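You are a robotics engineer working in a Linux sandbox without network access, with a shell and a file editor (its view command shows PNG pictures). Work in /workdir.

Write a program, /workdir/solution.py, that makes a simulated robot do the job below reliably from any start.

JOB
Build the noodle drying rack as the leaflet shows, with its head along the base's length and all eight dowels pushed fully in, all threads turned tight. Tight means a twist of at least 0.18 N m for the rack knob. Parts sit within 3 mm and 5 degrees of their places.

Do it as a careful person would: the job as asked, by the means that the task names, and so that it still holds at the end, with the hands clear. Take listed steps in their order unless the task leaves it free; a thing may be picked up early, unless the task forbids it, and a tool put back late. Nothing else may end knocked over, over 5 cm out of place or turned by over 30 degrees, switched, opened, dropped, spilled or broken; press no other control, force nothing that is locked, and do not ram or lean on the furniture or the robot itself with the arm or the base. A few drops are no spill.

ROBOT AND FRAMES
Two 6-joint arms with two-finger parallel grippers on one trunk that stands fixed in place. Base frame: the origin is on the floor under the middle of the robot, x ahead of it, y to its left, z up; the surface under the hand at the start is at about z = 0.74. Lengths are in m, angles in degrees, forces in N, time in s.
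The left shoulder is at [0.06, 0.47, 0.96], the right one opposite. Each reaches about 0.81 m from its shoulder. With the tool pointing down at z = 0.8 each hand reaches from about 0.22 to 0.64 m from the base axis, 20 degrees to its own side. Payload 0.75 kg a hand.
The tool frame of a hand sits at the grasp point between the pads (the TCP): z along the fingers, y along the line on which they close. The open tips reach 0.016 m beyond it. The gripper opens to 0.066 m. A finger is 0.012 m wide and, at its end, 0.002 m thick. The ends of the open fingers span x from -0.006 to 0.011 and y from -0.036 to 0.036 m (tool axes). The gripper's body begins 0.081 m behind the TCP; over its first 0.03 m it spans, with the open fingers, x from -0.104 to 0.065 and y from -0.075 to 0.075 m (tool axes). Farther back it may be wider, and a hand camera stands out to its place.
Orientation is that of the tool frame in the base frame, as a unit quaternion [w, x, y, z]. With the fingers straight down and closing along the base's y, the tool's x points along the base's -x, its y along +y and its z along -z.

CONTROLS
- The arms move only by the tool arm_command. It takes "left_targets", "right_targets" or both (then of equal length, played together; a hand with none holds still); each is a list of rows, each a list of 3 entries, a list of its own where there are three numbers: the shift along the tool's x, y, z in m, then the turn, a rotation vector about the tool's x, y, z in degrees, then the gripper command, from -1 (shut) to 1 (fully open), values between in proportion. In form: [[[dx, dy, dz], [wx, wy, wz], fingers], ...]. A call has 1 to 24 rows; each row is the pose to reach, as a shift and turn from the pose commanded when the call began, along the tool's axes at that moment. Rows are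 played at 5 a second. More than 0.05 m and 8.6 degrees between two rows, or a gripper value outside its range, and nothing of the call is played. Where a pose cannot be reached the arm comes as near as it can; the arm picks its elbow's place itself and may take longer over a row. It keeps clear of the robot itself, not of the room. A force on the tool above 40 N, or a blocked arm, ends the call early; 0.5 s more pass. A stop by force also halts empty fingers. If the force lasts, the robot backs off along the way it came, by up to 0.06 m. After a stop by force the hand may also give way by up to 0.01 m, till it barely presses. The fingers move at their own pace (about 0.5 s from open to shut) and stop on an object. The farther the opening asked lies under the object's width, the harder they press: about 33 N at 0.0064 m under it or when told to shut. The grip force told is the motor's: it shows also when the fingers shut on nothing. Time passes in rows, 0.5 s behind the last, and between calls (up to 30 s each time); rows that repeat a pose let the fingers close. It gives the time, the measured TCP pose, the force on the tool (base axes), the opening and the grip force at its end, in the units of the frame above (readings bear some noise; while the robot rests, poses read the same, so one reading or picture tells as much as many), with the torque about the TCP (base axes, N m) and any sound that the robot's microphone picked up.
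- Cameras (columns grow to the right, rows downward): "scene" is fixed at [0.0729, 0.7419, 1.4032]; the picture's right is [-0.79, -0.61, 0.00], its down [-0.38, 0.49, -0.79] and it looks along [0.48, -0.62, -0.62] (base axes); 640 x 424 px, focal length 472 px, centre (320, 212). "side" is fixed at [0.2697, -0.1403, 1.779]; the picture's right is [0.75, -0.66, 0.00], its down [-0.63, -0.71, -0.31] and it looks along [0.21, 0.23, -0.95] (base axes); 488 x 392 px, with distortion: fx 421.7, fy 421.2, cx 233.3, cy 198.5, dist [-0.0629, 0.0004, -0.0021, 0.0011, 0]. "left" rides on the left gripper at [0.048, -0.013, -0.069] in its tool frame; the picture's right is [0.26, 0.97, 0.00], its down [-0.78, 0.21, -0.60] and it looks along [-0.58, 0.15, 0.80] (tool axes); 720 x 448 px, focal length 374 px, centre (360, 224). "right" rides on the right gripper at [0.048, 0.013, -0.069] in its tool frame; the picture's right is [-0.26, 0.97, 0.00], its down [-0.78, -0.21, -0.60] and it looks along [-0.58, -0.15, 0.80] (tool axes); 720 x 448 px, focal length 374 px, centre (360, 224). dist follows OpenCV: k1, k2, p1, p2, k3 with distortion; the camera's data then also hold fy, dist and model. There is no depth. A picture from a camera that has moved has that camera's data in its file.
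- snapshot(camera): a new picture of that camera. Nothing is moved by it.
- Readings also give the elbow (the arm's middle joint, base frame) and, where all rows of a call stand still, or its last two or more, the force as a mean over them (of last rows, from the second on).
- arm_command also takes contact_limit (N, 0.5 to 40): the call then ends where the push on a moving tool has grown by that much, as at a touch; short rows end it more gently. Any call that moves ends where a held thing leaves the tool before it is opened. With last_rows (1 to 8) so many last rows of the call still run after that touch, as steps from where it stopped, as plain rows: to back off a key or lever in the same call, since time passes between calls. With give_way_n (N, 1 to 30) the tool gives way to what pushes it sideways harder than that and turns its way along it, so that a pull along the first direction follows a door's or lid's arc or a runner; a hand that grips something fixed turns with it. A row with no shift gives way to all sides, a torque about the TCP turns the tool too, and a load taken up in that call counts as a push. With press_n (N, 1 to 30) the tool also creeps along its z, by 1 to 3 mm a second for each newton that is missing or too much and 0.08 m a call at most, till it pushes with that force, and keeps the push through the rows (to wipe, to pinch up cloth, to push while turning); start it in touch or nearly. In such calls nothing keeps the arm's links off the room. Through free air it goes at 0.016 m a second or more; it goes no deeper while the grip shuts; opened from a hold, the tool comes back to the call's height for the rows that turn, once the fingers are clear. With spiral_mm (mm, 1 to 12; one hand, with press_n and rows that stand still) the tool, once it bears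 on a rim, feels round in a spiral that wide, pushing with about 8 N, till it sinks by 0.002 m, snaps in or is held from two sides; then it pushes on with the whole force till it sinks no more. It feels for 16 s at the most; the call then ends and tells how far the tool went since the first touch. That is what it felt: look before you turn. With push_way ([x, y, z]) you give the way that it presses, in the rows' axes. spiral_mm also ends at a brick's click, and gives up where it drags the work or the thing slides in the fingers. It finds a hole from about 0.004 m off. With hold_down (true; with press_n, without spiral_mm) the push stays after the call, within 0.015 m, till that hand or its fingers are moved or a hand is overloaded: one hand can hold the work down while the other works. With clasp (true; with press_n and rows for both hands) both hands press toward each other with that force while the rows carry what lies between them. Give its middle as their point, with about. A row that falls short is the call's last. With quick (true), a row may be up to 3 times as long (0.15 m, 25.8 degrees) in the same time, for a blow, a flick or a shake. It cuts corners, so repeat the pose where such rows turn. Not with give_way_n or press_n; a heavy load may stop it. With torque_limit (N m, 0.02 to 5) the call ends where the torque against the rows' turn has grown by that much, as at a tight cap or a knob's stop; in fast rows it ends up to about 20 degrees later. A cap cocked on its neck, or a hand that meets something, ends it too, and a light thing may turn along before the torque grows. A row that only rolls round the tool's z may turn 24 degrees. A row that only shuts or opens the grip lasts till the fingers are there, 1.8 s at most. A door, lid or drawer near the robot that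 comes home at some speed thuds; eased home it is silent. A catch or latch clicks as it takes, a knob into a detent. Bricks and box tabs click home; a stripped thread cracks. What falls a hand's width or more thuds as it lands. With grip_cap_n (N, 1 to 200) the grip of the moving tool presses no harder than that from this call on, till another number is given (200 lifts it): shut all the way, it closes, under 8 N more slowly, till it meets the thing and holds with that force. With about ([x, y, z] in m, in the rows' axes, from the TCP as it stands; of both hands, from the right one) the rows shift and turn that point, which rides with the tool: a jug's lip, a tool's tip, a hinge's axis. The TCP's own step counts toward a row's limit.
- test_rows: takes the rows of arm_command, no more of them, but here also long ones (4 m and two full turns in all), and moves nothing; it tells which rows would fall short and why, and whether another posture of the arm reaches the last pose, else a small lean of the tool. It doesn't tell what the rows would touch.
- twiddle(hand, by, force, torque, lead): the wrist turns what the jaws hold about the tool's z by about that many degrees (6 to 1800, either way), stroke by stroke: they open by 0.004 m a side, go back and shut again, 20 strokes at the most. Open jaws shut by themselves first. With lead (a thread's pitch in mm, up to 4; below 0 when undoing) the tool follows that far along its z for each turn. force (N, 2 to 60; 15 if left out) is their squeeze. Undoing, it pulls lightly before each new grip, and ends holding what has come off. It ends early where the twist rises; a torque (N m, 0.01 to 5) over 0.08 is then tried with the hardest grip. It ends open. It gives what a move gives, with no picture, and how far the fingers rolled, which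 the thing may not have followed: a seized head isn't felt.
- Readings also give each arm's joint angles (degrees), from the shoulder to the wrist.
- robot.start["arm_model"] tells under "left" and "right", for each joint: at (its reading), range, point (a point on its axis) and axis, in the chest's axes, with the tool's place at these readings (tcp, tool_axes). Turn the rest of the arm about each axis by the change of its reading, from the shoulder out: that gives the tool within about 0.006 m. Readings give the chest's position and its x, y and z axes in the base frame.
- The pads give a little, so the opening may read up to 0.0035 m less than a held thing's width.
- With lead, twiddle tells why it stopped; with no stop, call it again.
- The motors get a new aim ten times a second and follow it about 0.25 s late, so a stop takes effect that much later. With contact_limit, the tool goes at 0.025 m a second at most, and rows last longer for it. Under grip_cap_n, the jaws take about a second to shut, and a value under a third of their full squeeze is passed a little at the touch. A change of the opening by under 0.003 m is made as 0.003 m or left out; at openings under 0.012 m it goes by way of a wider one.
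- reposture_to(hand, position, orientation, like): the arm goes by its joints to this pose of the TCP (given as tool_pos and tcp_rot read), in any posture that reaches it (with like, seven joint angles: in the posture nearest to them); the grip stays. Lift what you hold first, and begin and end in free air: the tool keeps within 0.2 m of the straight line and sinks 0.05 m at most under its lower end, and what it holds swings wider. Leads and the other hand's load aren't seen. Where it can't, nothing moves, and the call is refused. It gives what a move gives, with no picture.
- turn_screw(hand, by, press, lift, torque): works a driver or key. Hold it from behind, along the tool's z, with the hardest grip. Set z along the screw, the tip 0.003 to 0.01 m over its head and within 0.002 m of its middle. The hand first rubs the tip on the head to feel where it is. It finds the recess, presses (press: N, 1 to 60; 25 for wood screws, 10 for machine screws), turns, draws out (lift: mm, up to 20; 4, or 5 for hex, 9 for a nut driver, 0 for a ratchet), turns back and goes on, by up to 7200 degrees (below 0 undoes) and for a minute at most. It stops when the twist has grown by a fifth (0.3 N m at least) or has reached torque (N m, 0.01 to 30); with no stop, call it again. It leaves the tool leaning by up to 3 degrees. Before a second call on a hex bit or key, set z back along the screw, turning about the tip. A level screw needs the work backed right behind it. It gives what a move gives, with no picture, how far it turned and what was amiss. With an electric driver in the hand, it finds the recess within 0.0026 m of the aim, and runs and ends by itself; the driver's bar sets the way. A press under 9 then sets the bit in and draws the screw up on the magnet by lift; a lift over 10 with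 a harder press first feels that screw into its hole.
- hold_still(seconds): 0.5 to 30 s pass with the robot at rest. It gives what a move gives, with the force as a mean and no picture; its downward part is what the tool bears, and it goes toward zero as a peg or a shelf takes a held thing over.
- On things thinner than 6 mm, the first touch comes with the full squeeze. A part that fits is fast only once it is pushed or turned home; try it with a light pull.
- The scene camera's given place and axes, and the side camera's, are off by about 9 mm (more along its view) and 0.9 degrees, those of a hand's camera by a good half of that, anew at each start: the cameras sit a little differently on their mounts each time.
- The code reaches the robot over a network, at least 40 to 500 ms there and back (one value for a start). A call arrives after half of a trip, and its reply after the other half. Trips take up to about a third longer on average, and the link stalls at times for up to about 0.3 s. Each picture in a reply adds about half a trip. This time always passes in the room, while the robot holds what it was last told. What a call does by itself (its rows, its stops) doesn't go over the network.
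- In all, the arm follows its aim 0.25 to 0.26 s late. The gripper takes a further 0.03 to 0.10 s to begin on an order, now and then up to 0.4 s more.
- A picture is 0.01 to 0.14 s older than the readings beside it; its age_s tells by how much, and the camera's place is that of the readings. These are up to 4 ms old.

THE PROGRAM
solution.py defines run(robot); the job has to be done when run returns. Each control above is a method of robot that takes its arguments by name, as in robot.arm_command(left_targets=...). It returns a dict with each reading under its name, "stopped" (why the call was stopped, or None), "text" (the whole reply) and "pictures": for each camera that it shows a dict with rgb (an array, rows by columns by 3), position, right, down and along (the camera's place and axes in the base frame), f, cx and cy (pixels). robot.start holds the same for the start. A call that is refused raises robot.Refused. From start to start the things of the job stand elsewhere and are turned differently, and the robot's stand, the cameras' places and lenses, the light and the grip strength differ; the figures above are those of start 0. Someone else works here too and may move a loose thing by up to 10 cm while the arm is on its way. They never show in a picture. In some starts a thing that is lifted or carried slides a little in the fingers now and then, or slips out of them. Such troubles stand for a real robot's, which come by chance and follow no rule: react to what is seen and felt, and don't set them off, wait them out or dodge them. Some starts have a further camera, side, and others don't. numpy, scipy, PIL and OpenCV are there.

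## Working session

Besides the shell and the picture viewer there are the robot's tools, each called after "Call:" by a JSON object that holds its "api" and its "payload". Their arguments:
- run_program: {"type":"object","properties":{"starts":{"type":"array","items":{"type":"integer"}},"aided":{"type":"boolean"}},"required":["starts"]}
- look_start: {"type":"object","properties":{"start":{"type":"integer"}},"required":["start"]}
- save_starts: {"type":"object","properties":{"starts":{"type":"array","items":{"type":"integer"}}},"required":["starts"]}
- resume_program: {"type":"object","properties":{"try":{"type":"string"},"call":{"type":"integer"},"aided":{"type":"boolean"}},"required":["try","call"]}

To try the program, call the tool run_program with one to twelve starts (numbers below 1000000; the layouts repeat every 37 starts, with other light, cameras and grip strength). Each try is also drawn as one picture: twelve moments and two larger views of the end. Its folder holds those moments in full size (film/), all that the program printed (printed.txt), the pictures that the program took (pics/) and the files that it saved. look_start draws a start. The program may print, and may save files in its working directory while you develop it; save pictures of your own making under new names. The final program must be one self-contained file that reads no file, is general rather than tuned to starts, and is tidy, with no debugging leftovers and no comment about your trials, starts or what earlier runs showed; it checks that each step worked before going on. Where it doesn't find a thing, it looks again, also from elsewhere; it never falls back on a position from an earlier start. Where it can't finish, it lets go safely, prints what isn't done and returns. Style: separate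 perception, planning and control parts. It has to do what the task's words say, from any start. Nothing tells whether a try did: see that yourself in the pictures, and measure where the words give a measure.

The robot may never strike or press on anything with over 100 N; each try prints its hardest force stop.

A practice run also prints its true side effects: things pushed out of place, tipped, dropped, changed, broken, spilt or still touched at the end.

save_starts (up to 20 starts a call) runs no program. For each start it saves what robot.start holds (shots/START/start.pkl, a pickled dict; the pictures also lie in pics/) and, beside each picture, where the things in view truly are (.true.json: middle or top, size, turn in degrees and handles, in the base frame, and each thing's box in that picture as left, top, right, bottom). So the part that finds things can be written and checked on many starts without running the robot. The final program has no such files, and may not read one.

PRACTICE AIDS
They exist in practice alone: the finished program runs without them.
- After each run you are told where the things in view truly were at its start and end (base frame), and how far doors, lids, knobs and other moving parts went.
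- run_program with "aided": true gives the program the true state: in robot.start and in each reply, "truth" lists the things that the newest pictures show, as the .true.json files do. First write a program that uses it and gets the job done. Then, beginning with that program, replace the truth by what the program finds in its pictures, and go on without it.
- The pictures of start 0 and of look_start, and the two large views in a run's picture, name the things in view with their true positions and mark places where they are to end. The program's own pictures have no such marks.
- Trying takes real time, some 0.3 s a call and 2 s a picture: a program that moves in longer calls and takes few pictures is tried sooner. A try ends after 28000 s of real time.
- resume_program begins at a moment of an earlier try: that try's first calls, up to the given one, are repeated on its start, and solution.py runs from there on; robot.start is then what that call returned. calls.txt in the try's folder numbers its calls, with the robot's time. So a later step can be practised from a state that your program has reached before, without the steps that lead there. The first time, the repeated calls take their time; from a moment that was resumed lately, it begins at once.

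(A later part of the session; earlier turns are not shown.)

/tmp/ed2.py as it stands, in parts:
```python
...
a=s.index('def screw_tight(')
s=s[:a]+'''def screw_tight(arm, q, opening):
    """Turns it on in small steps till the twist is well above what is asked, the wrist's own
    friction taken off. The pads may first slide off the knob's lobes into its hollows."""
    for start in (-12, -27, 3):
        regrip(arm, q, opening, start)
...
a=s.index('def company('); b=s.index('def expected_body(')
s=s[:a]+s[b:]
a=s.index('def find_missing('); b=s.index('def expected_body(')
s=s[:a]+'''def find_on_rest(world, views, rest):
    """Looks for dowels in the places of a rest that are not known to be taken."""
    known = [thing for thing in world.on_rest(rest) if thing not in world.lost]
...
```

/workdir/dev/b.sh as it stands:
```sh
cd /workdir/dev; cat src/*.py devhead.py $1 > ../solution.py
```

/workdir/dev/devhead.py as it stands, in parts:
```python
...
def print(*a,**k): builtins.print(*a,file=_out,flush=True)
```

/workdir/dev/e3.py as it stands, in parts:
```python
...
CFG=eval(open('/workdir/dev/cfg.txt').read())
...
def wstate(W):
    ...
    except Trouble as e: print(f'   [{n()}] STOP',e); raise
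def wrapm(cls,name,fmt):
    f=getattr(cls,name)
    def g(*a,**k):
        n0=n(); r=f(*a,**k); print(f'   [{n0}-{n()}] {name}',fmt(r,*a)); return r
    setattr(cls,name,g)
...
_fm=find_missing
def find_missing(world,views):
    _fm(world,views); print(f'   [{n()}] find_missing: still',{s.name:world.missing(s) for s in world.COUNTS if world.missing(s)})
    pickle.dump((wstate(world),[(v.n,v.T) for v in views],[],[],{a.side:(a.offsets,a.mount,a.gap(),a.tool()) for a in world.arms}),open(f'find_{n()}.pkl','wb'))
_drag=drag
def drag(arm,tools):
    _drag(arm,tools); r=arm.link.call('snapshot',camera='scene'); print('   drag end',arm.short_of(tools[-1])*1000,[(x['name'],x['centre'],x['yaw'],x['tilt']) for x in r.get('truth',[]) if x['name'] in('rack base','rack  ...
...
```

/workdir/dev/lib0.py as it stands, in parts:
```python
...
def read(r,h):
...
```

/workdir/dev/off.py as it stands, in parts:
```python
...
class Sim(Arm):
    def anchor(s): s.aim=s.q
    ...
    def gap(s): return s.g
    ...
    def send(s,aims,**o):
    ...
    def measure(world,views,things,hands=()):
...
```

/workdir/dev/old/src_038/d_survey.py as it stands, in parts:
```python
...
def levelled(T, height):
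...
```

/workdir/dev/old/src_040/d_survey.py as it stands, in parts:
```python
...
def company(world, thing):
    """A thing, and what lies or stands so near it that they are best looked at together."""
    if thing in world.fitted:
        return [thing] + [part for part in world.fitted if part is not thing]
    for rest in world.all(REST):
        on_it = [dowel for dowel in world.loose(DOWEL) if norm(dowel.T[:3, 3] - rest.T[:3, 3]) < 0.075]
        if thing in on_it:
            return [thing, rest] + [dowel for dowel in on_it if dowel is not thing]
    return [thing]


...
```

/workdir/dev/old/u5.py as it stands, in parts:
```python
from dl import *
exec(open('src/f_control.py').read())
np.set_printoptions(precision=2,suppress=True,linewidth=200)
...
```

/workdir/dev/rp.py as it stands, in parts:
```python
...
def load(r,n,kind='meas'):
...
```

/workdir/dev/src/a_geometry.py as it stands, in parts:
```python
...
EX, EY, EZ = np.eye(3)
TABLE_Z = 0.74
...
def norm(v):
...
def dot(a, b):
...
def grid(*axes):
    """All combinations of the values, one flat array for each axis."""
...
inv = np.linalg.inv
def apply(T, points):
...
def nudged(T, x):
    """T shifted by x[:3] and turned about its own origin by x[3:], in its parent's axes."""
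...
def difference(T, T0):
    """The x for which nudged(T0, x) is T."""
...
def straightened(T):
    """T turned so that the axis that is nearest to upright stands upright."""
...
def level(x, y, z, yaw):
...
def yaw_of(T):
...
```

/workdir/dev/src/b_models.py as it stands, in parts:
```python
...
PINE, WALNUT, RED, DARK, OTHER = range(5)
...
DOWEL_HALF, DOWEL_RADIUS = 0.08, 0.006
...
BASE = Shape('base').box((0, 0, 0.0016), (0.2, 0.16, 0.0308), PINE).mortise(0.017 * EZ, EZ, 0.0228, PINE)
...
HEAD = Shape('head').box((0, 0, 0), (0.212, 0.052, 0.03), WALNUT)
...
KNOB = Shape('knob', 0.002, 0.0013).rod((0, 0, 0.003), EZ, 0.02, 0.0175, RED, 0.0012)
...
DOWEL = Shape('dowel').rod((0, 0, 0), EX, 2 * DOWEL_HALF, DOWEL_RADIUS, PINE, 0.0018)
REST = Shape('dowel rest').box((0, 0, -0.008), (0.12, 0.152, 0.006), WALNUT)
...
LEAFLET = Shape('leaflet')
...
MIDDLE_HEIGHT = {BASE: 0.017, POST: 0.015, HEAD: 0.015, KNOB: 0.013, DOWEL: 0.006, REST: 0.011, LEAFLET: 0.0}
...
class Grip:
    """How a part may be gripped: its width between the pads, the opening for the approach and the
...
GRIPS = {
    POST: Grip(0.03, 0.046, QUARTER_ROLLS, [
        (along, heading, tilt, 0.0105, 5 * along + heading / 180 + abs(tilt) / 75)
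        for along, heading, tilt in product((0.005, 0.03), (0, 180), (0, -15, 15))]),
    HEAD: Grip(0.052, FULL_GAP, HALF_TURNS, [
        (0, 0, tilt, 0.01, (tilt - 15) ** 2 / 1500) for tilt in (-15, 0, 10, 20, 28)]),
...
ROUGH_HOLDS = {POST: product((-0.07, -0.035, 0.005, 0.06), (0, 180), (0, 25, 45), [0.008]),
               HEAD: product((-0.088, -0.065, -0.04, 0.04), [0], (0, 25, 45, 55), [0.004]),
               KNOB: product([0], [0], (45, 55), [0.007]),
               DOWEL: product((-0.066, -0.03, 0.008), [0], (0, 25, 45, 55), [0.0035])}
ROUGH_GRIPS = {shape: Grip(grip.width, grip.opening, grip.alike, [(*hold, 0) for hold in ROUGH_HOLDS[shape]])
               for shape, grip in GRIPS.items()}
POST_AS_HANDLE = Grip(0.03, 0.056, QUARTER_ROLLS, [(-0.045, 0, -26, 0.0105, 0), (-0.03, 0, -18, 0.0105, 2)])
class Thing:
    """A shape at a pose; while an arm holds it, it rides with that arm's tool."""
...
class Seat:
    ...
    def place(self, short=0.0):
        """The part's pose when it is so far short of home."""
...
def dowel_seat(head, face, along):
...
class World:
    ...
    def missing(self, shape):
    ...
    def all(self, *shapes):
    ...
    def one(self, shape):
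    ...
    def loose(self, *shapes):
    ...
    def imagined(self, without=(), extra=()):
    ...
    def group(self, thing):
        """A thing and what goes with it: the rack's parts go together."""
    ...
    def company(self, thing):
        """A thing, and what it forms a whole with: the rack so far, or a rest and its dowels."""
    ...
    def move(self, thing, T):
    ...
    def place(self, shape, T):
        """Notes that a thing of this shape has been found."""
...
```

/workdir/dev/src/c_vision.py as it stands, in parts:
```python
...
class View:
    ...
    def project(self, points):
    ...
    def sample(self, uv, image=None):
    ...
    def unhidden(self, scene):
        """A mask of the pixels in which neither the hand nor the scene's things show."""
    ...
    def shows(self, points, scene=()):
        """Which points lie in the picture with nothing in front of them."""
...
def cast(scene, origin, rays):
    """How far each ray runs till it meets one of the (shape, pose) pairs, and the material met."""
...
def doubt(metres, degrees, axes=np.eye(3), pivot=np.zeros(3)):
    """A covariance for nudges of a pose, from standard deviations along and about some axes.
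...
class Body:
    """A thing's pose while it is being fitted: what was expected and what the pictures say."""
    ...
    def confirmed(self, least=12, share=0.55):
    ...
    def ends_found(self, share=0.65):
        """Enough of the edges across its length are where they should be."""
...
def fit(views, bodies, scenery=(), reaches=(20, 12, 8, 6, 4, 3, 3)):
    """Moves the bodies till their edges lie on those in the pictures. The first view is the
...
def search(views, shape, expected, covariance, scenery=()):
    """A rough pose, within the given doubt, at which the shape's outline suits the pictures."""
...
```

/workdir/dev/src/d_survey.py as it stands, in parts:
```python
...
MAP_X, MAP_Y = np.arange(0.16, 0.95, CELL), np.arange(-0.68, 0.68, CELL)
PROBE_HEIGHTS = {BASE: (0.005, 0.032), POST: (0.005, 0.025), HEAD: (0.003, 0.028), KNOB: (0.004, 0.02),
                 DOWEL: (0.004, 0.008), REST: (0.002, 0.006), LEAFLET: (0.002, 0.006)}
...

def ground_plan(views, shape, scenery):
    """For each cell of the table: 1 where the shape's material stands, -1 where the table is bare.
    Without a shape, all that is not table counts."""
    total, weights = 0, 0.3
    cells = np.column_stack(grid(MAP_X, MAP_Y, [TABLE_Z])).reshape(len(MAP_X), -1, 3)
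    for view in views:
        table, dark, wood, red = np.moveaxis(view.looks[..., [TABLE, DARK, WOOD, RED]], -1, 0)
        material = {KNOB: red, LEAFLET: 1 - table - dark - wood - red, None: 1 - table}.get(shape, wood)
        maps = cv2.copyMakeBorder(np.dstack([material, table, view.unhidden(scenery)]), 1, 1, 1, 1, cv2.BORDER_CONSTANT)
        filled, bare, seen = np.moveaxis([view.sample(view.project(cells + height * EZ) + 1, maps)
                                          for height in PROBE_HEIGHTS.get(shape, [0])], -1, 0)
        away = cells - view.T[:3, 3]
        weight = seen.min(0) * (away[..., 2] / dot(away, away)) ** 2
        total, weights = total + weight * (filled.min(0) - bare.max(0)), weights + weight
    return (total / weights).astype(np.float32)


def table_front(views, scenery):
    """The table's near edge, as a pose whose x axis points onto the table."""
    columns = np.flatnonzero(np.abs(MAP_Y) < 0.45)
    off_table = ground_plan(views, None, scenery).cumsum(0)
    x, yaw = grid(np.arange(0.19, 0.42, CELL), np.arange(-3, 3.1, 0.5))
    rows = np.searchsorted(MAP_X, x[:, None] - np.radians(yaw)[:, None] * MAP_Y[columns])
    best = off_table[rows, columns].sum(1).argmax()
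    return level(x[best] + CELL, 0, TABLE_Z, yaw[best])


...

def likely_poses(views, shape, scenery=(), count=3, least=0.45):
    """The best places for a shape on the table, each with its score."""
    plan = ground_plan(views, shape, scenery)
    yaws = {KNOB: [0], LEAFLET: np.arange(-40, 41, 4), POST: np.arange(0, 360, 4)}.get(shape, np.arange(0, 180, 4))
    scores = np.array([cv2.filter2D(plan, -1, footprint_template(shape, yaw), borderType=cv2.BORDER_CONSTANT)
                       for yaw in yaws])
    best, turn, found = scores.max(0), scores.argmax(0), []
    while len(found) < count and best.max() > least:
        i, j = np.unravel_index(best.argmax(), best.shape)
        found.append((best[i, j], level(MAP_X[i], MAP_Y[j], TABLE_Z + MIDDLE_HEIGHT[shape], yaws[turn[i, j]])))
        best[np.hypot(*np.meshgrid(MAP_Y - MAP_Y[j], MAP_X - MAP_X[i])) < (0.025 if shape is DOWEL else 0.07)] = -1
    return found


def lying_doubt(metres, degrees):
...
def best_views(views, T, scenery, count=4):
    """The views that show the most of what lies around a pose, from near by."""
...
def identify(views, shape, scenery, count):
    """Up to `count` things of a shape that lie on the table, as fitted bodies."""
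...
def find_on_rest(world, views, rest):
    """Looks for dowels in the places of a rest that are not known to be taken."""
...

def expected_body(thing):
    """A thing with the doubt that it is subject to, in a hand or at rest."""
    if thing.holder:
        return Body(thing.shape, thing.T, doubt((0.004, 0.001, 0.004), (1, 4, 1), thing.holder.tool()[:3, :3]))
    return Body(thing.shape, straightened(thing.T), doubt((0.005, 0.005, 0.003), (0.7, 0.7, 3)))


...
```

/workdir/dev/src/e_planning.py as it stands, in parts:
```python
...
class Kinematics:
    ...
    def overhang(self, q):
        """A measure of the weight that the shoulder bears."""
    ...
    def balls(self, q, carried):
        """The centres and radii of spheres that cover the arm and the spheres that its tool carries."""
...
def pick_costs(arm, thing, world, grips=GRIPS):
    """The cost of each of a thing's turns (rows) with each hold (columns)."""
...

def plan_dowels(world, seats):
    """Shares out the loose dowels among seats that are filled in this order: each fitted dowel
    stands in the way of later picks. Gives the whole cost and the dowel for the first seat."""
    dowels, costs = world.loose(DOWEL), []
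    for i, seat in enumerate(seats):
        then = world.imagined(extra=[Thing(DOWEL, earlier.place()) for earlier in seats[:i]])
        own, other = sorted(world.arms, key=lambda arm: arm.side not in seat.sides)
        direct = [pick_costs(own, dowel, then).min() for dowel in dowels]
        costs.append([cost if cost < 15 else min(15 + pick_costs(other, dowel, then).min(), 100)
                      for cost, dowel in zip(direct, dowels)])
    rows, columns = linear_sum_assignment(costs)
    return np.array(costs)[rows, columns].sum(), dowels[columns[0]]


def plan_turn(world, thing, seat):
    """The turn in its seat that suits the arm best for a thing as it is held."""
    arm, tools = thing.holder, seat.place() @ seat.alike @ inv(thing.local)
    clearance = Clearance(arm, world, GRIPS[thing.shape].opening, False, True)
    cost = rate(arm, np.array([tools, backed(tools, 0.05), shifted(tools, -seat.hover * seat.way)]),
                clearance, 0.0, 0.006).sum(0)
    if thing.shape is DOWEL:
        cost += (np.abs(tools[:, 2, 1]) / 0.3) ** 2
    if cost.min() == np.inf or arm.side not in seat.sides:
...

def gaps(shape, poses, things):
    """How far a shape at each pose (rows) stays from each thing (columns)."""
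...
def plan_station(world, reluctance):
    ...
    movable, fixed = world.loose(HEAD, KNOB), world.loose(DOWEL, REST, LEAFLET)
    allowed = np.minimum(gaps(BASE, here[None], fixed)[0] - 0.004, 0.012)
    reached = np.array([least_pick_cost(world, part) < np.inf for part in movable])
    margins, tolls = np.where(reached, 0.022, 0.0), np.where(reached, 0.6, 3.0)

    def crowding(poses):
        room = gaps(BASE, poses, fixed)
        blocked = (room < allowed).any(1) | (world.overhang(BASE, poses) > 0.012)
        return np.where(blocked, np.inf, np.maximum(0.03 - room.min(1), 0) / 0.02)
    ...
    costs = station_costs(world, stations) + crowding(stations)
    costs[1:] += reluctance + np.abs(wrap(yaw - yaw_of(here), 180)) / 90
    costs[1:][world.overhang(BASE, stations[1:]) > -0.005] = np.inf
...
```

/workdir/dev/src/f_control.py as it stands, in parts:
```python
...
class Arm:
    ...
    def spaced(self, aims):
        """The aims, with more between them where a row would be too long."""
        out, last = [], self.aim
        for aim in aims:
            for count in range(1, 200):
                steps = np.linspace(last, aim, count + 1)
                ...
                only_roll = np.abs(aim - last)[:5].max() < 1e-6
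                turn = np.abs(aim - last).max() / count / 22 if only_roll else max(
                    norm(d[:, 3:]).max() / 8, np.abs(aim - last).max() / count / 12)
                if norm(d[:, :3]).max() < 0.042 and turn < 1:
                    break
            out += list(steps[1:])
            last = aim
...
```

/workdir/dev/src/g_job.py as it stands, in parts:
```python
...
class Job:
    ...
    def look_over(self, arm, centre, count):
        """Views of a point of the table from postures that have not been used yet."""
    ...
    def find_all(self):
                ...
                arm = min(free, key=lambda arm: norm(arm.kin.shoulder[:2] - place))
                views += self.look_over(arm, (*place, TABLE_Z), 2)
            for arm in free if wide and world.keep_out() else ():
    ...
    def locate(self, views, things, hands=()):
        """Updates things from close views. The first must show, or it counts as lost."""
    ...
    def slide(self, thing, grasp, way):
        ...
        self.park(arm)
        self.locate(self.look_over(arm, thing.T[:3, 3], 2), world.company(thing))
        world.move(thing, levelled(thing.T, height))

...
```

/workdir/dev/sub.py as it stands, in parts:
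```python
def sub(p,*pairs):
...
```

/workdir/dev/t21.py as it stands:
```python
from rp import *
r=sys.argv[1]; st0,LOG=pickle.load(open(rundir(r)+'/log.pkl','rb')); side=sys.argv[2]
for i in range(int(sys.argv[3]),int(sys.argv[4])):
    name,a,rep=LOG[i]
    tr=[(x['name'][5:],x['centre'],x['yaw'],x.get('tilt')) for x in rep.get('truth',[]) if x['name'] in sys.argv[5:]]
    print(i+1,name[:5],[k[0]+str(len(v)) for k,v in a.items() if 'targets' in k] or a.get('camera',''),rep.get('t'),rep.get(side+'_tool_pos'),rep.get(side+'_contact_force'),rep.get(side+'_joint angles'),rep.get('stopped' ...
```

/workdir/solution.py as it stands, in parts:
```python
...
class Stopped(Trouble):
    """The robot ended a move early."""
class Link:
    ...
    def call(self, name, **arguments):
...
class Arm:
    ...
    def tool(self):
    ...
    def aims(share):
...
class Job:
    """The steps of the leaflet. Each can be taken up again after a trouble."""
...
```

```bash
cd /workdir/dev; grep -B6 -A6 '\[155\] STOP' ../runs/041_start34/out.txt | cut -c1-200;  OMP_NUM_THREADS=1 python t21.py 41:34 right 151 157 | cut -c1-250; cat sub.py; cat dv.py | head -40
```

```text
   [99] measure post 61/65x5/7 d=[ 1.3 -2.5 -1.1] 0.2deg base 49/52x26/27 d=[-0.7 -3.1 -1.4] 0.1deg relerr [-0.5 -2.2 -0.3]
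   drag end [0.95 0.46 0.2 ] [('rack base', [0.357, -0.061, 0.757], -104.0, 0), ('rack post', [0.356, -0.061, 0.866], -14.0, 1)]
   [120] measure base 5/19x0/0 d=[0.4 2.9 1. ] 1.1deg post 0/0x0/0 d=[0. 0. 0.] 0.0deg relerr [-0.4 -2.9 -1. ]
the base within reach: the base is not where it was
   [124] find_missing: still {'base': 1, 'post': 1}
   [129] find_missing: still {'base': 1, 'post': 1}
   [155] STOP a move was stopped: stopped in row 11 (right hand): the force on the tool passed its limit at 40 N (the readings are from after the stop); the commanded pose is now the measured one
the base within reach: a move was stopped: stopped in row 11 (right hand): the force on the tool passed its limit at 40 N (the readings are from after the stop); the commanded pose is now the measured
   [160] find_missing: still {}
== 4 the head onto the post call 160 t=345.1 real 352
   [162] measure head 96/96x20/20 d=[0.4 0.5 2.7] 1.0deg
   [165] measure head 98/98x20/20 d=[ 0.4  0.1 -0. ] 0.1deg
   [167] measure head 81/81x8/8 d=[ 0.5  0.3 -0.1] 0.2deg
152 snaps left None None None None  []
153 arm_c ['l22'] 330.8 [0.4637, -0.3599, 0.859] [0.4, -1.6, 0.4] [15.5, 8.9, 0.0, 134.7, -174.9, 6.2, 115.9]  
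154 arm_c ['r22'] 333.5 [0.3436, -0.1797, 0.7585] [-0.6, 1.6, -0.1] [50.5, 27.9, 0.0, 135.5, -156.0, 25.0, 160.6] stopped in row 11 (right hand): the force on the tool passed its limit at 40 N (the readings are from after the stop); the commanded pos
155 repos  334.4 [0.3435, -0.1797, 0.7585] [0.4, -0.8, -1.9] [50.6, 27.9, 0.0, 135.5, -155.8, 25.0, 160.5]  
156 arm_c ['r13'] 337.7 [0.2324, -0.1369, 0.8906] [1.5, 0.9, -4.0] [71.9, -1.3, 0.0, 136.2, -57.6, 21.0, 117.1]  
157 snaps right None None None None  []
def sub(p,*pairs):
    p='/workdir/dev/src/'+p; s=open(p).read()
    for a,b in zip(pairs[::2],pairs[1::2]):
        if isinstance(a,tuple):
            i=s.index(a[0]); j=s.index(a[1],i) if a[1] else len(s); s=s[:i]+b+s[j:]
        else:
            assert s.count(a)==1,(a,s.count(a)); s=s.replace(a,b)
    open(p,'w').write(s)
from dl import *
from mont import mont
class ReplayLink:
    def __init__(s,st): s.robot=FakeRobot(st); s.readings=st; s.pic=None
    def call(s,name,camera): return {'pictures':{camera:s.pic}}
def load022(s):
    LOG,pics,moves,st=pickle.load(open(f'/workdir/runs/022_start{s}/log.pkl','rb'))
    link=ReplayLink(st); A={h:Arm(link,h) for h in('left','right')}; C={c:Camera(A[c]) for c in A}; V=[]
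    for tag,c,p,r in pics:
        if c not in A: continue
        link.pic=p; link.readings=r; v=C[c].view(); v.tag=tag; v.name=c; V.append(v)
    return A,V,C
def true_things(s):
    D=things(s); out=[]
    for n,sh,off in(('rack base',BASE,90),('rack post',POST,180),('rack head',HEAD,90),('rack knob',KNOB,0),('dowel',DOWEL,0),('dowel rest',REST,0),('leaflet',LEAFLET,90)):
        for t in D.get(n,[]):
            T=level(*t['centre'],t['yaw']+off)
            if sh is LEAFLET: T=T@pose(p=(-.096,0,-.133))
            out.append(Thing(sh,T))
    return out
def draw(view,bodies,scenery=(),scale=1.5,reach=3):
    im=cv2.resize(np.clip(view.rgb,0,255).astype(np.uint8)[:,:,::-1],None,fx=scale,fy=scale,interpolation=cv2.INTER_CUBIC)
    scene=[(b.shape,b.T) for b in bodies]+list(scenery)
    for b in bodies:
        P,N,mode,*k=visible_edges(view,b.shape,b.T,scene)
        if not len(P): continue
        uv=view.project(P); off,sure=find_edges(view,uv,N,mode,*k,reach)
        for p,o,su,m in zip(uv,off,sure,mode):
            c=(255,0,0) if su<.23 else (0,0,255) if abs(o)>1.5 else [(0,255,0),(0,255,255),(255,255,0)][m]
            cv2.circle(im,tuple(((p+0.5)*scale*16-8).astype(int)),18,c,-1,cv2.LINE_AA,4)
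    return im

def measured(W,V,th,H):
    """measure, leaving the views where the best fit put them"""
    g=measure.__globals__; f=g['fit']; keep={}
    class Spy(Body):
        made=[]
        def __init__(s,shape,*a): Body0.__init__(s,shape,*a); Spy.made.append(s)
    def spy(views,bodies,*a,**k):
        Spy.made=[]; g['Body']=Spy
```

```bash
cd /workdir/dev; cp -r src old/src_042; cat > ed.py <<'E'
from sub import sub
sub('d_survey.py',
('def ground_plan','def table_front'),
'''def ground_plan(views, shape, scenery, raised=0.0):
    """For each cell of the table: 1 where the shape's material stands, -1 where the ground is bare.
    Without a shape, all that is not table counts."""
    total, weights = 0, 0.3
    cells = np.column_stack(grid(MAP_X, MAP_Y, [TABLE_Z + raised])).reshape(len(MAP_X), -1, 3)
    for view in views:
        pine, walnut, red, dark, table, wood = np.moveaxis(view.looks, -1, 0)
        material = {KNOB: red, DOWEL: pine, LEAFLET: 1 - table - dark - wood - red, None: 1 - table}.get(shape, wood)
        maps = np.dstack([material, table + walnut * (shape is DOWEL), view.unhidden(scenery)])
        maps = cv2.copyMakeBorder(maps, 1, 1, 1, 1, cv2.BORDER_CONSTANT)
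        filled, bare, seen = np.moveaxis([view.sample(view.project(cells + height * EZ) + 1, maps)
                                          for height in PROBE_HEIGHTS.get(shape, [0])], -1, 0)
        away = cells - view.T[:3, 3]
        weight = seen.min(0) * (away[..., 2] / dot(away, away)) ** 2
        total, weights = total + weight * (filled.min(0) - bare.max(0)), weights + weight
    return (total / weights).astype(np.float32)


''',
'''def likely_poses(views, shape, scenery=(), count=3, least=0.45):
    """The best places for a shape on the table, each with its score."""
    plan = ground_plan(views, shape, scenery)
''','''def likely_poses(views, shape, scenery=(), count=3, least=0.45, raised=0.0):
    """The best places for a shape on the table, or raised above it, each with its score."""
    plan, z = ground_plan(views, shape, scenery, raised), TABLE_Z + raised + MIDDLE_HEIGHT[shape]
''',
'level(MAP_X[i], MAP_Y[j], TABLE_Z + MIDDLE_HEIGHT[shape], yaws','level(MAP_X[i], MAP_Y[j], z, yaws',
('def find_missing','def expected_body'),
'''def find_stray_dowel(world, views):
    """Looks for a dowel that has fallen: on the table, on a rest or on other dowels, level or not."""
    scenery, hiding = world.scenery(), world.scenery(world.all(REST))
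    rough = [found for raised in (0, 0.011, 0.022, 0.033) for found in likely_poses(views, DOWEL, hiding, 2, 0.25, raised)]
    fits = [fit(best_views(views, T, scenery), [Body(DOWEL, T, doubt((0.01, 0.005, 0.006), (0.01, 8, 5), T[:3, :3]))],
                scenery, reaches=(12, 8, 6, 4, 3, 3)) for _, T in rough]
    for body, in sorted(fits, key=agreement)[-1:]:
        if body.confirmed(30) and body.ends_found(0.4):
            world.place(DOWEL, body.T)


def find_missing(world, views):
    """Looks in the views for the things that the world lacks."""
    for shape in filter(world.missing, world.COUNTS):
        if shape is LEAFLET:
            for _, T in likely_poses(views, LEAFLET, world.scenery(), 1, 0.25):
                world.place(LEAFLET, T)
        elif shape is DOWEL:
            for rest in set(world.all(REST)) - set(world.lost):
                find_on_rest(world, views, rest)
            for _ in range(min(world.missing(DOWEL), 2)):
                find_stray_dowel(world, views)
        else:
            for body in identify(views, shape, world.scenery(), world.missing(shape)):
                world.place(shape, levelled(body.T, MIDDLE_HEIGHT[shape]))


''',
'''    return Body(thing.shape, straightened(thing.T), doubt((0.005, 0.005, 0.003), (0.7, 0.7, 3)))''',
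'''    leaning = thing.shape is DOWEL and abs(thing.T[2, 0]) > 0.04
    return Body(thing.shape, thing.T if leaning else straightened(thing.T), doubt((0.005, 0.005, 0.003), (0.7, 0.7, 3)))''')
sub('d_survey.py','''            for rest in set(world.all(REST)) - set(world.lost):
                find_on_rest(world, views, rest)
''','''            for rest in world.all(REST):
                if rest not in world.lost:
                    find_on_rest(world, views, rest)
''')
sub('b_models.py','DOWEL: product((-0.066, -0.03, 0.008), [0]','DOWEL: product((-0.072, -0.04, 0.008), [0]',
'''ROUGH_GRIPS = {shape: Grip(grip.width, grip.opening, grip.alike, [(*hold, 0) for hold in ROUGH_HOLDS[shape]])
               for shape, grip in GRIPS.items()}''',
'''ROUGH_GRIPS = {shape: Grip(grip.width, 0.02 if shape is DOWEL else grip.opening, grip.alike,
                           [(*hold, 0) for hold in ROUGH_HOLDS[shape]]) for shape, grip in GRIPS.items()}''')
sub('e_planning.py',('def plan_dowels','def plan_turn'),
'''def fetching_cost(world, dowel, seat):
    """For taking a dowel with the arm that fits it, else by way of a free spot."""
    own, other = sorted(world.arms, key=lambda arm: arm.side not in seat.sides)
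    for toll, arm, grips in ((0, own, GRIPS), (15, other, GRIPS), (40, own, ROUGH_GRIPS), (40, other, ROUGH_GRIPS)):
        cost = pick_costs(arm, dowel, world, grips).min()
        if cost < 15 + toll:
            return toll + cost
    return 100


def plan_dowels(world, seats):
    """Shares out the loose dowels among seats that are filled in this order: each fitted dowel
    stands in the way of later picks. Gives the whole cost and the dowel for the first seat."""
    dowels, costs = world.loose(DOWEL), []
    for i, seat in enumerate(seats):
        then = world.imagined(extra=[Thing(DOWEL, earlier.place()) for earlier in seats[:i]])
        costs.append([fetching_cost(then, dowel, seat) for dowel in dowels])
    costs = np.array(costs)
    costs[0, costs[0] == 100] = 1000
    rows, columns = linear_sum_assignment(costs)
    return costs[rows, columns].sum(), dowels[columns[0]]


''',
'''    allowed = np.minimum(gaps(BASE, here[None], fixed)[0] - 0.004, 0.012)
    reached''','''    allowed = np.minimum(gaps(BASE, here[None], fixed)[0] - 0.004, 0.012)
    over_edge = world.overhang(BASE, here[None])[0]
    reached''',
'(world.overhang(BASE, poses) > 0.012)','(world.overhang(BASE, poses) > max(over_edge + 0.004, 0.012))',
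'''    costs[1:] += reluctance''','''    costs[0] += 200 * max(over_edge - 0.012, 0)
    costs[1:] += reluctance''')
sub('g_job.py','''        self.locate(self.look_over(arm, thing.T[:3, 3], 2), world.company(thing))
''','''        views, parts = self.look_over(arm, thing.T[:3, 3], 2), world.company(thing)
        world.move(thing, search(views, thing.shape, thing.T, lying_doubt(0.012, 6), world.scenery(parts)))
        self.locate(views, parts)
''')
sub('f_control.py','''        """The aims, with more between them where a row would be too long."""
        out, last = [], self.aim
        for aim in aims:
''','''        """The aims, with more between them where a row would be too long. A stretched arm goes
        slowly, as its motors would take a quick start for a blow."""
        out, last = [], self.aim
        for aim in aims:
            pace = np.clip((min(last[2], aim[2]) - 15) / 50, 0.4, 1)
''','''                turn = np.abs(aim - last).max() / count / 22 if only_roll else max(
                    norm(d[:, 3:]).max() / 8, np.abs(aim - last).max() / count / 12)
                if norm(d[:, :3]).max() < 0.042 and turn < 1:
                    break
''','''                step = np.abs(aim - last).max() / count
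                if step < 22 if only_roll else max(
                        norm(d[:, :3]).max() / 0.042, norm(d[:, 3:]).max() / 8, step / 12) < pace:
                    break
''')
E
python ed.py; sh b.sh e3.py; head -12 dl.py
cat > t47.py <<'E'
from rp import *
import time
for n in (461,466,502,537,541):
    W,V,th,H=load('42:45',n,'find'); t0=time.time()
    lost=W.lost[0]; find_missing(W,V); print(n,len(V),W.lost==[],lost.T[:3,3].round(4),yaw_of(lost.T).round(1),lost.T[2,0].round(3),round(time.time()-t0,1))
    if not W.lost:
        seat=dowel_seat(W.one(HEAD),-1,-0.088)
        print([round(float(fetching_cost(W,d,seat)),1) for d in W.loose(DOWEL)])
E
OMP_NUM_THREADS=1 python t47.py
```

```text
import pickle,json,glob,time,sys
for _f in sorted(glob.glob('/workdir/dev/src/*.py')): exec(compile(open(_f).read(),_f,'exec'))
np.set_printoptions(precision=3,suppress=True,linewidth=200)
def start(s): return pickle.load(open(f'/workdir/shots/{s}/start.pkl','rb'))
def things(s):
    out={}
    for f in glob.glob(f'/workdir/shots/{s}/pics/*.true.json'):
        for t in json.load(open(f))['things']: out[(t['name'],tuple(t['centre']))]=t
    D={}
    for (n,_),t in out.items(): D.setdefault(n,[]).append(t)
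    return D
class FakeRobot:
461 2 True [ 0.55  -0.33   0.763] 74.2 0.003 1.9
[1.0, 0.7, 0.5, 0.4]
466 2 True [ 0.488 -0.316  0.77 ] 70.1 -0.003 2.2
[100.0, 0.6, 41.2, 100.0]
502 14 True [ 0.549 -0.333  0.765] 74.2 0.001 4.7
[0.5, 0.6, 0.5, 0.4]
537 2 True [ 0.549 -0.333  0.764] 74.3 0.001 1.8
[1.0, 0.6, 0.5, 0.4]
541 2 True [ 0.493 -0.299  0.772] 70.3 -0.013 1.9
[41.6, 0.6, 41.2, 41.2]
```

```bash
cd /workdir/dev; cat > ed.py <<'E'
from sub import sub
sub('d_survey.py',
('def find_stray_dowel','def find_missing'),
'''def find_stray_dowel(world, views):
    """Looks for a dowel that has fallen: on the table, on a rest or on other dowels, level or not."""
    scenery, found = world.scenery(), []
    known = [T for shape, T in scenery if shape is DOWEL]
    for raised in (0, 0.011, 0.022, 0.033):
        for _, T in likely_poses(views, DOWEL, world.scenery(world.all(REST)), 3, 0.2, raised):
            nearest, covariance = best_views(views, T, scenery), doubt((0.015, 0.003, 0.005), (0.01, 6, 4), T[:3, :3])
            for guess in (T, search(nearest, DOWEL, T, covariance, scenery)):
                body, = fit(nearest, [Body(DOWEL, T, covariance, guess)], scenery, reaches=(8, 6, 4, 3, 3))
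                new = all(norm(apply(inv(other) @ body.T, DOWEL.balls()[:, :3])[:, 1:]).max() > 0.008
                          or norm(other[:3, 3] - body.T[:3, 3]) > DOWEL_HALF for other in known)
                if new and body.confirmed(30) and body.ends_found(0.4):
                    found.append([body])
    for body, in sorted(found, key=agreement)[-1:]:
        world.place(DOWEL, body.T)


''')
E
python ed.py;  OMP_NUM_THREADS=1 python t47.py
```

```text
461 2 True [ 0.54  -0.331  0.775] 73.7 -0.009 4.1
[2.8, 3.6, 3.2, 0.4]
466 2 True [ 0.495 -0.298  0.77 ] 69.0 -0.033 4.4
[42.3, 0.6, 41.2, 41.2]
502 14 True [ 0.494 -0.298  0.771] 70.3 -0.001 8.8
[41.6, 0.6, 41.2, 41.2]
537 2 True [ 0.49  -0.298  0.776] 67.4 -0.071 4.3
[3.2, 0.6, 2.9, 41.2]
541 2 True [ 0.493 -0.3    0.773] 70.3 -0.018 4.6
[41.6, 0.6, 41.2, 41.2]
```

```bash
cd /workdir/dev; cat > ed.py <<'E'
from sub import sub
sub('d_survey.py',
('def find_stray_dowel','def find_missing'),
'''def find_stray_dowel(world, views):
    """Looks for a dowel that has fallen: on the table, on a rest or on other dowels, level or not."""
    scenery, found = world.scenery(), []

    def shows_as_new(view, T):
        eye, axis = view.T[:3, 3], apply(T, DOWEL.balls()[:, :3])
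        behind_or_before = cast([(shape, T) for shape, T in scenery if shape is DOWEL], eye, axis - eye)[1] == PINE
        return (view.shows(axis, scenery) & ~behind_or_before).mean() > 0.5

    for raised in (0, 0.011, 0.022, 0.033):
        for _, T in likely_poses(views, DOWEL, world.scenery(world.all(REST)), 3, 0.2, raised):
            nearest, covariance = best_views(views, T, scenery), doubt((0.015, 0.003, 0.005), (0.01, 6, 4), T[:3, :3])
            for guess in (T, search(nearest, DOWEL, T, covariance, scenery)):
                body, = fit(nearest, [Body(DOWEL, T, covariance, guess)], scenery, reaches=(8, 6, 4, 3, 3))
                if body.confirmed(30) and body.ends_found(0.4) and sum(shows_as_new(view, body.T) for view in nearest) > 1:
                    found.append([body])
    for body, in sorted(found, key=agreement)[-1:]:
        world.place(DOWEL, body.T)


''')
sub('g_job.py','views += self.look_over(arm, (*place, TABLE_Z), 2)','views += self.look_over(arm, (*place, TABLE_Z), 3)')
E
python ed.py;  OMP_NUM_THREADS=1 python t47.py; grep '^==' ../runs/042_start45/out.txt ../runs/042_start41/out.txt | cut -c1-100
```

```text
461 2 True [ 0.495 -0.297  0.768] 70.6 0.01 4.7
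[41.6, 0.6, 41.2, 41.2]
466 2 True [ 0.495 -0.298  0.77 ] 69.0 -0.033 5.5
[42.3, 0.6, 41.2, 41.2]
502 14 True [ 0.494 -0.298  0.771] 70.3 -0.001 10.1
[41.6, 0.6, 41.2, 41.2]
537 2 True [ 0.49  -0.298  0.776] 67.4 -0.071 4.8
[3.2, 0.6, 2.9, 41.2]
541 2 True [ 0.493 -0.3    0.773] 70.3 -0.018 4.9
[41.6, 0.6, 41.2, 41.2]
../runs/042_start45/out.txt:== 0 looking over the table call 0 t=0.0 real 0
../runs/042_start45/out.txt:== 1 finding all parts call 49 t=107.1 real 141
../runs/042_start45/out.txt:== 2 the post into the base call 49 t=107.1 real 141
../runs/042_start45/out.txt:== 3 the base within reach call 80 t=181.0 real 203
../runs/042_start45/out.txt:== 4 the head onto the post call 111 t=253.2 real 253
../runs/042_start45/out.txt:== 5 the knob onto the stud call 139 t=306.5 real 292
../runs/042_start45/out.txt:== 6 the knob tight call 168 t=363.7 real 333
../runs/042_start45/out.txt:== 7 dowel 1 into the left side call 271 t=603.9 real 540
../runs/042_start45/out.txt:== 8 dowel 2 into the left side call 310 t=682.6 real 611
../runs/042_start45/out.txt:== 9 dowel 3 into the left side call 348 t=755.6 real 680
../runs/042_start45/out.txt:== 10 dowel 4 into the left side call 404 t=865.4 real 785
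../runs/042_start45/out.txt:== 11 dowel 1 into the right side call 443 t=938.9 real 862
../runs/042_start41/out.txt:== 0 looking over the table call 0 t=0.0 real 0
../runs/042_start41/out.txt:== 1 finding all parts call 49 t=111.8 real 139
../runs/042_start41/out.txt:== 2 the post into the base call 49 t=111.8 real 139
../runs/042_start41/out.txt:== 3 the base within reach call 82 t=189.2 real 208
../runs/042_start41/out.txt:== 4 the head onto the post call 158 t=363.2 real 323
../runs/042_start41/out.txt:== 5 the knob onto the stud call 184 t=413.8 real 364
../runs/042_start41/out.txt:== 6 the knob tight call 213 t=472.0 real 405
../runs/042_start41/out.txt:== 7 dowel 1 into the left side call 316 t=707.7 real 612
../runs/042_start41/out.txt:== 8 dowel 2 into the left side call 363 t=798.0 real 685
../runs/042_start41/out.txt:== 9 dowel 3 into the left side call 402 t=875.0 real 759
../runs/042_start41/out.txt:== 10 dowel 4 into the left side call 445 t=959.3 real 842
../runs/042_start41/out.txt:== 11 dowel 1 into the right side call 491 t=1045.9 real 926
../runs/042_start41/out.txt:== 12 dowel 2 into the right side call 533 t=1129.6 real 1002
../runs/042_start41/out.txt:== 13 dowel 3 into the right side call 577 t=1213.6 real 1080
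../runs/042_start41/out.txt:== 14 dowel 4 into the right side call 617 t=1290.5 real 1150
../runs/042_start41/out.txt:== 15 the hands clear call 655 t=1364.7 real 1218
```

```bash
cd /workdir/dev; python - <<'E'
s=open('e3.py').read()
s=s.replace("def wrapm(cls,name,fmt):","""RND=np.random.default_rng(int(time.time()*1000)%100000+os.getpid()); DROP={}; DROPPED=[]
_command2=command
def command(aims,**o):
    arm=next(iter(aims))
    if DROP.get(arm) is not None and arm.opening==0 and arm.gap()<0.014:
        k=DROP[arm]
        if k<len(aims[arm])-3:
            DROP[arm]=None; A=aims[arm][:k+2]; rows=arm.rows(A)
            for r in rows[k:]: r[2]=-0.3
            arm.link.call('arm_command',**{arm.side+'_targets':rows}); arm.aim=A[-1]; arm.send([arm.aim]*3); arm.anchor()
            r=arm.link.call('snapshot',camera='scene')
            print(f'   [{n()}] DROP at',arm.tool()[:3,3],[(x['centre'],x['yaw'],x['tilt']) for x in r.get('truth',[]) if x['name']=='dowel' and x['centre'][2]<.9])
            raise Stopped('dropped on purpose')
        DROP[arm]=k-max(len(aims[arm])-4,1)
    _command2(aims,**o)
_close=Job.close_on
def close_on(self,g):
    _close(self,g)
    if g.thing.shape is DOWEL and g.thing not in DROPPED and RND.random()<CFG.get('drop',0):
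        DROPPED.append(g.thing); DROP[g.arm]=int(RND.integers(3,9) if RND.random()<.6 else RND.integers(9,16))
Job.close_on=close_on
_present=Job.watch
def watch(self,*a,**k):
    DROP.clear(); return _present(self,*a,**k)
Job.watch=watch
def wrapm(cls,name,fmt):""")
s=s.replace("""    _fm(world,views); print(f'   [{n()}] find_missing: still',{s.name:world.missing(s) for s in world.COUNTS if world.missing(s)})
    pickle.dump((wstate(world),[(v.n,v.T) for v in views],[],[],{a.side:(a.offsets,a.mount,a.gap(),a.tool()) for a in world.arms}),open(f'find_{n()}.pkl','wb'))
""","""    pickle.dump((wstate(world),[(v.n,v.T) for v in views],[],[],{a.side:(a.offsets,a.mount,a.gap(),a.tool()) for a in world.arms}),open(f'find_{n()}.pkl','wb'))
    lost=list(world.lost); _fm(world,views); print(f'   [{n()}] find_missing: still',{s.name:world.missing(s) for s in world.COUNTS if world.missing(s)},[(t.name[:5],*t.T[:3,3].round(3).tolist(),round(float(yaw_of(t.T)))) for t in lost if t not in world.lost])
""")
open('e3.py','w').write(s)
E
echo "dict(drop=0.35)" > cfg.txt; sh b.sh e3.py; python -c "import ast;ast.parse(open('../solution.py').read())"; OMP_NUM_THREADS=1 timeout 500 python off.py 0 17 2>&1 | tail -8 | cut -c1-250
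```

```text
                      ~~~~~~^^^^^^^^^^^^^^^^^^^^^^^^^^^^^^^^^^^^^^^^^^^^^^^^^^^^^^^^^^^^^^^^^^^^^^^^^^
  File "/workdir/dev/src/c_vision.py", line 263, in search
    points, normals, mode, material, beyond = visible_edges(view, shape, T, [(shape, T), *scenery], -60)
                                              ~~~~~~~~~~~~~^^^^^^^^^^^^^^^^^^^^^^^^^^^^^^^^^^^^^^^^^^^^^
  File "/workdir/dev/src/c_vision.py", line 115, in visible_edges
    uv, depth = view.project(points), (points - eye) @ view.T[:3, 2]
                ^^^^^^^^^^^^
AttributeError: 'Thing' object has no attribute 'project'
```

```bash
cd /workdir/dev; cat off.py
```

```text
# offline run of the planner: perfect arms, true places
exec(open("/workdir/dev/dl.py").read())
import traceback
class Sim(Arm):
    def anchor(s): s.aim=s.q
    def motors(s): return s.q
    def go_by_joints(s,q): s.q=s.aim=q
    def gap(s): return s.g
    def aim_for(s,q,*a): return q
    def grips(s,w): s.g=w; return True
    def send(s,aims,**o):
        N[0]+=1; N[1]+=len(s.spaced(aims)); s.q=s.aim=aims[-1]
        if s.opening: s.g=s.opening
def offline(s):
    global Arm,measure,stand_out,press_between,screw_down,screw_tight,wiggle,N
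    st=start(s); R=FakeRobot(st); Arm=Sim; J=Job(R); W=J.world; N=[0,0]; log=[]
    for a in J.arms: a.q=np.array(st[a.side+'_joint angles'])[Kinematics.USED]; a.g=FULL_GAP; a.anchor(); J.cameras[a].view=lambda a=a:Thing(KNOB,a.tool())
    W.things=LAY[s]=[Thing(SH[n],T) for n,T in LAYOUTS[s]]
    W.fitted.append(W.one(BASE)); W.front=FRONTS.get(s,level(.25,0,TABLE_Z,0))
    if SEED:
        rnd=np.random.default_rng([SEED,s]); t=W.one([HEAD,HEAD,POST,KNOB,BASE][rnd.integers(5)])
        for _ in range(200):
            T=nudged(t.T,np.r_[rnd.uniform(.04,.1)*spin(2,rnd.uniform(0,360))[:,0],0,0,rnd.uniform(-40,40)])
            if gaps(t.shape,T[None],[x for x in W.things if x is not t]).min()>.003 and W.overhang(t.shape,T)<0: break
        t.T=T; log.append(f'[{t.name} {T[0,3]:.2f} {T[1,3]:.2f} {yaw_of(T):.0f}]')
    def measure(world,views,things,hands=()):
        B=[Body(t.shape,t.T,np.eye(6)) for t in things]
        for b in B: b.matched=b.shown=50
        return B
    press_between=lambda a,b,way,travel,most:a.glide(shifted(a.tool(),way*travel)); stand_out=lambda *a:0; wiggle=lambda *a:0
    screw_down=screw_tight=lambda *a:0
    J.survey=J.park_all; ins=J.inspect
    J.inspect=lambda seat,part,v:(-THREAD_TRAVEL,0) if part in W.fitted else ins(seat,part,v)
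    sa,sl,tk=J.set_aside,J.slide,J.take
    J.set_aside=lambda t,*a:(log.append('aside:'+t.name),sa(t,*a))
    J.slide=lambda t,g,w:(sl(t,g,w),log.append(f'slide{t.name[0]}{g.arm.side[0].upper()}({w[-1,0,3]:.2f},{w[-1,1,3]:.2f},{wrap(yaw_of(t.T),180):.0f})'))
    J.take=lambda g:(log.append(f'{g.thing.name[0]}{g.arm.side[0].upper()}{g.cost:.0f}'),tk(g))
    t0=time.time()
    try:
        for k,(name,step) in enumerate(J.steps()):
            if k<=int(os.environ.get('LAST',99)): step()
    except Trouble as e:
        log.append(f'FAIL {name}: {e}')
        if len(sys.argv)==2:
            tb=sys.exc_info()[2]; ex=[]
            while tb:
                f=tb.tb_frame; print(f.f_code.co_name,tb.tb_lineno,end=' > '); tb=tb.tb_next
                if f.f_code.co_name=='plan_route': L=f.f_locals; ex=[(L['arm'],L['goal'])]; print(L['start'],L['goal'],L['ends'])
            plot(W,ex)
    print(s,*log,N,f'{time.time()-t0:.0f}s',flush=True)
    return J
import os; SEED=int(os.environ.get('SEED',0)); FRONTS=pickle.load(open('/workdir/dev/fronts.pkl','rb'))
SH={x.name:x for x in World.COUNTS}; LAY={}
LAYOUTS=pickle.load(open('/workdir/dev/layouts.pkl','rb'))
if __name__=='__main__':
    for s in (map(int,sys.argv[1:]) if sys.argv[1:] else range(37)): offline(s)
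```

```bash
cd /workdir/dev; python - <<'E'
s=open('off.py').read()
s=s.replace("global Arm,measure,","global search,Arm,measure,").replace("    screw_down=screw_tight=","    rnd2=np.random.default_rng([SEED,s,1]); search=lambda v,sh,T,*a:nudged(T,rnd2.normal(size=6)*(.012,.012,0,0,0,5)*(SEED>0))\n    screw_down=screw_tight=")
open('off.py','w').write(s)
E
OMP_NUM_THREADS=1 timeout 500 python off.py 0 17 2>&1 | tail -8 | cut -c1-250
cat > t48.py <<'E'
from rp import *
import re
for f in sorted(glob.glob('/workdir/runs/04[12]_start*/out.txt')):
    L=open(f).read().split('\n'); d=f.split('/')[-2]; r=f"{int(d[:3])}:{d.split('start')[1]}"
    for i,l in enumerate(L):
        if 'drag end' in l:
            m=next(x for x in L[i:] if 'measure' in x); n=int(re.search(r'\[(\d+)\]',m).group(1))
            W,V,th,H=load(r,n); t=th[0]; T0=t.T
            B0=measure(W,V,th,H)[0]
            W.move(t,search(V,t.shape,t.T,lying_doubt(.012,6),W.scenery(th))); B=measure(W,V,th,H)[0]
            print(r,n,t.name,f'{B0.matched}/{B0.shown} -> {B.matched}/{B.shown}',(difference(B.T,B0.T)[[0,1,5]]*[1000,1000,1]).round(1),flush=True)
E
OMP_NUM_THREADS=1 timeout 500 python t48.py
```

```text
0 pL1 aside:head hR1 aside:knob kL1 slidebL(0.37,-0.05,-31) slidebR(0.37,-0.07,-9) hR1 kL1 dL1 dL1 dL1 dL0 dR0 dR1 dR2 dR3 [269, 3099] 10s
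17 pL1 aside:knob kR1 slidebR(0.35,-0.07,-9) hR1 kR0 dL1 dL1 dL1 dL0 dR0 dR1 dR0 dR0 [242, 2832] 9s
41:0 121 base 297/298 -> 297/298 [ 0.  0. -0.]
41:0 160 base 303/312 -> 303/312 [-0.   0.1  0. ]
41:19 110 base 247/279 -> 251/284 [ 0.  0. -0.]
41:19 150 base 292/317 -> 291/317 [ 0.1  0.1 -0. ]
41:2 103 base 233/242 -> 234/243 [ 0.4 -0.2 -0. ]
41:23 117 base 287/294 -> 288/296 [ 0.1 -0.  -0. ]
41:24 104 base 291/304 -> 291/304 [-0.1 -0.   0.1]
41:24 129 head 332/339 -> 332/339 [ 0.  -0.1 -0. ]
41:26 101 base 305/313 -> 306/311 [ 0.1 -0.  -0. ]
41:3 150 base 289/306 -> 290/306 [ 0. -0.  0.]
41:32 117 base 296/299 -> 305/314 [ 1.9  1.3 -0.1]
41:33 128 base 276/295 -> 277/291 [ 0.1 -0.1  0. ]
41:34 120 base 5/19 -> 17/17 [ 1.6 11.7 -5.9]
41:35 156 base 241/249 -> 241/249 [-0.1  0.1  0. ]
41:36 122 base 249/294 -> 249/294 [ 0.  0. -0.]
42:0 141 base 233/344 -> 290/303 [-4.4  4.2 -0. ]
42:2 110 base 289/303 -> 289/303 [ 0. -0. -0.]
42:26 148 base 257/267 -> 258/266 [0.9 0.8 0.1]
42:32 123 base 296/298 -> 304/311 [ 2.   1.3 -0.1]
42:33 132 base 265/296 -> 264/296 [-0. -0.  0.]
42:34 129 base 295/295 -> 294/300 [ 0.  0. -0.]
42:37 142 base 283/299 -> 283/299 [-0.  0. -0.]
42:41 158 base 313/322 -> 313/322 [0.  0.1 0. ]
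42:42 130 base 279/279 -> 282/288 [ 0.1 -0.   0. ]
42:42 158 base 202/309 -> 203/309 [ 0.   0.1 -0. ]
42:43 114 base 302/337 -> 302/334 [ 0.  0. -0.]
42:44 129 base 328/337 -> 331/340 [0. 0. 0.]
42:44 156 base 263/314 -> 264/315 [0. 0. 0.]
42:45 111 base 217/253 -> 217/250 [-0. -0. -0.]
```

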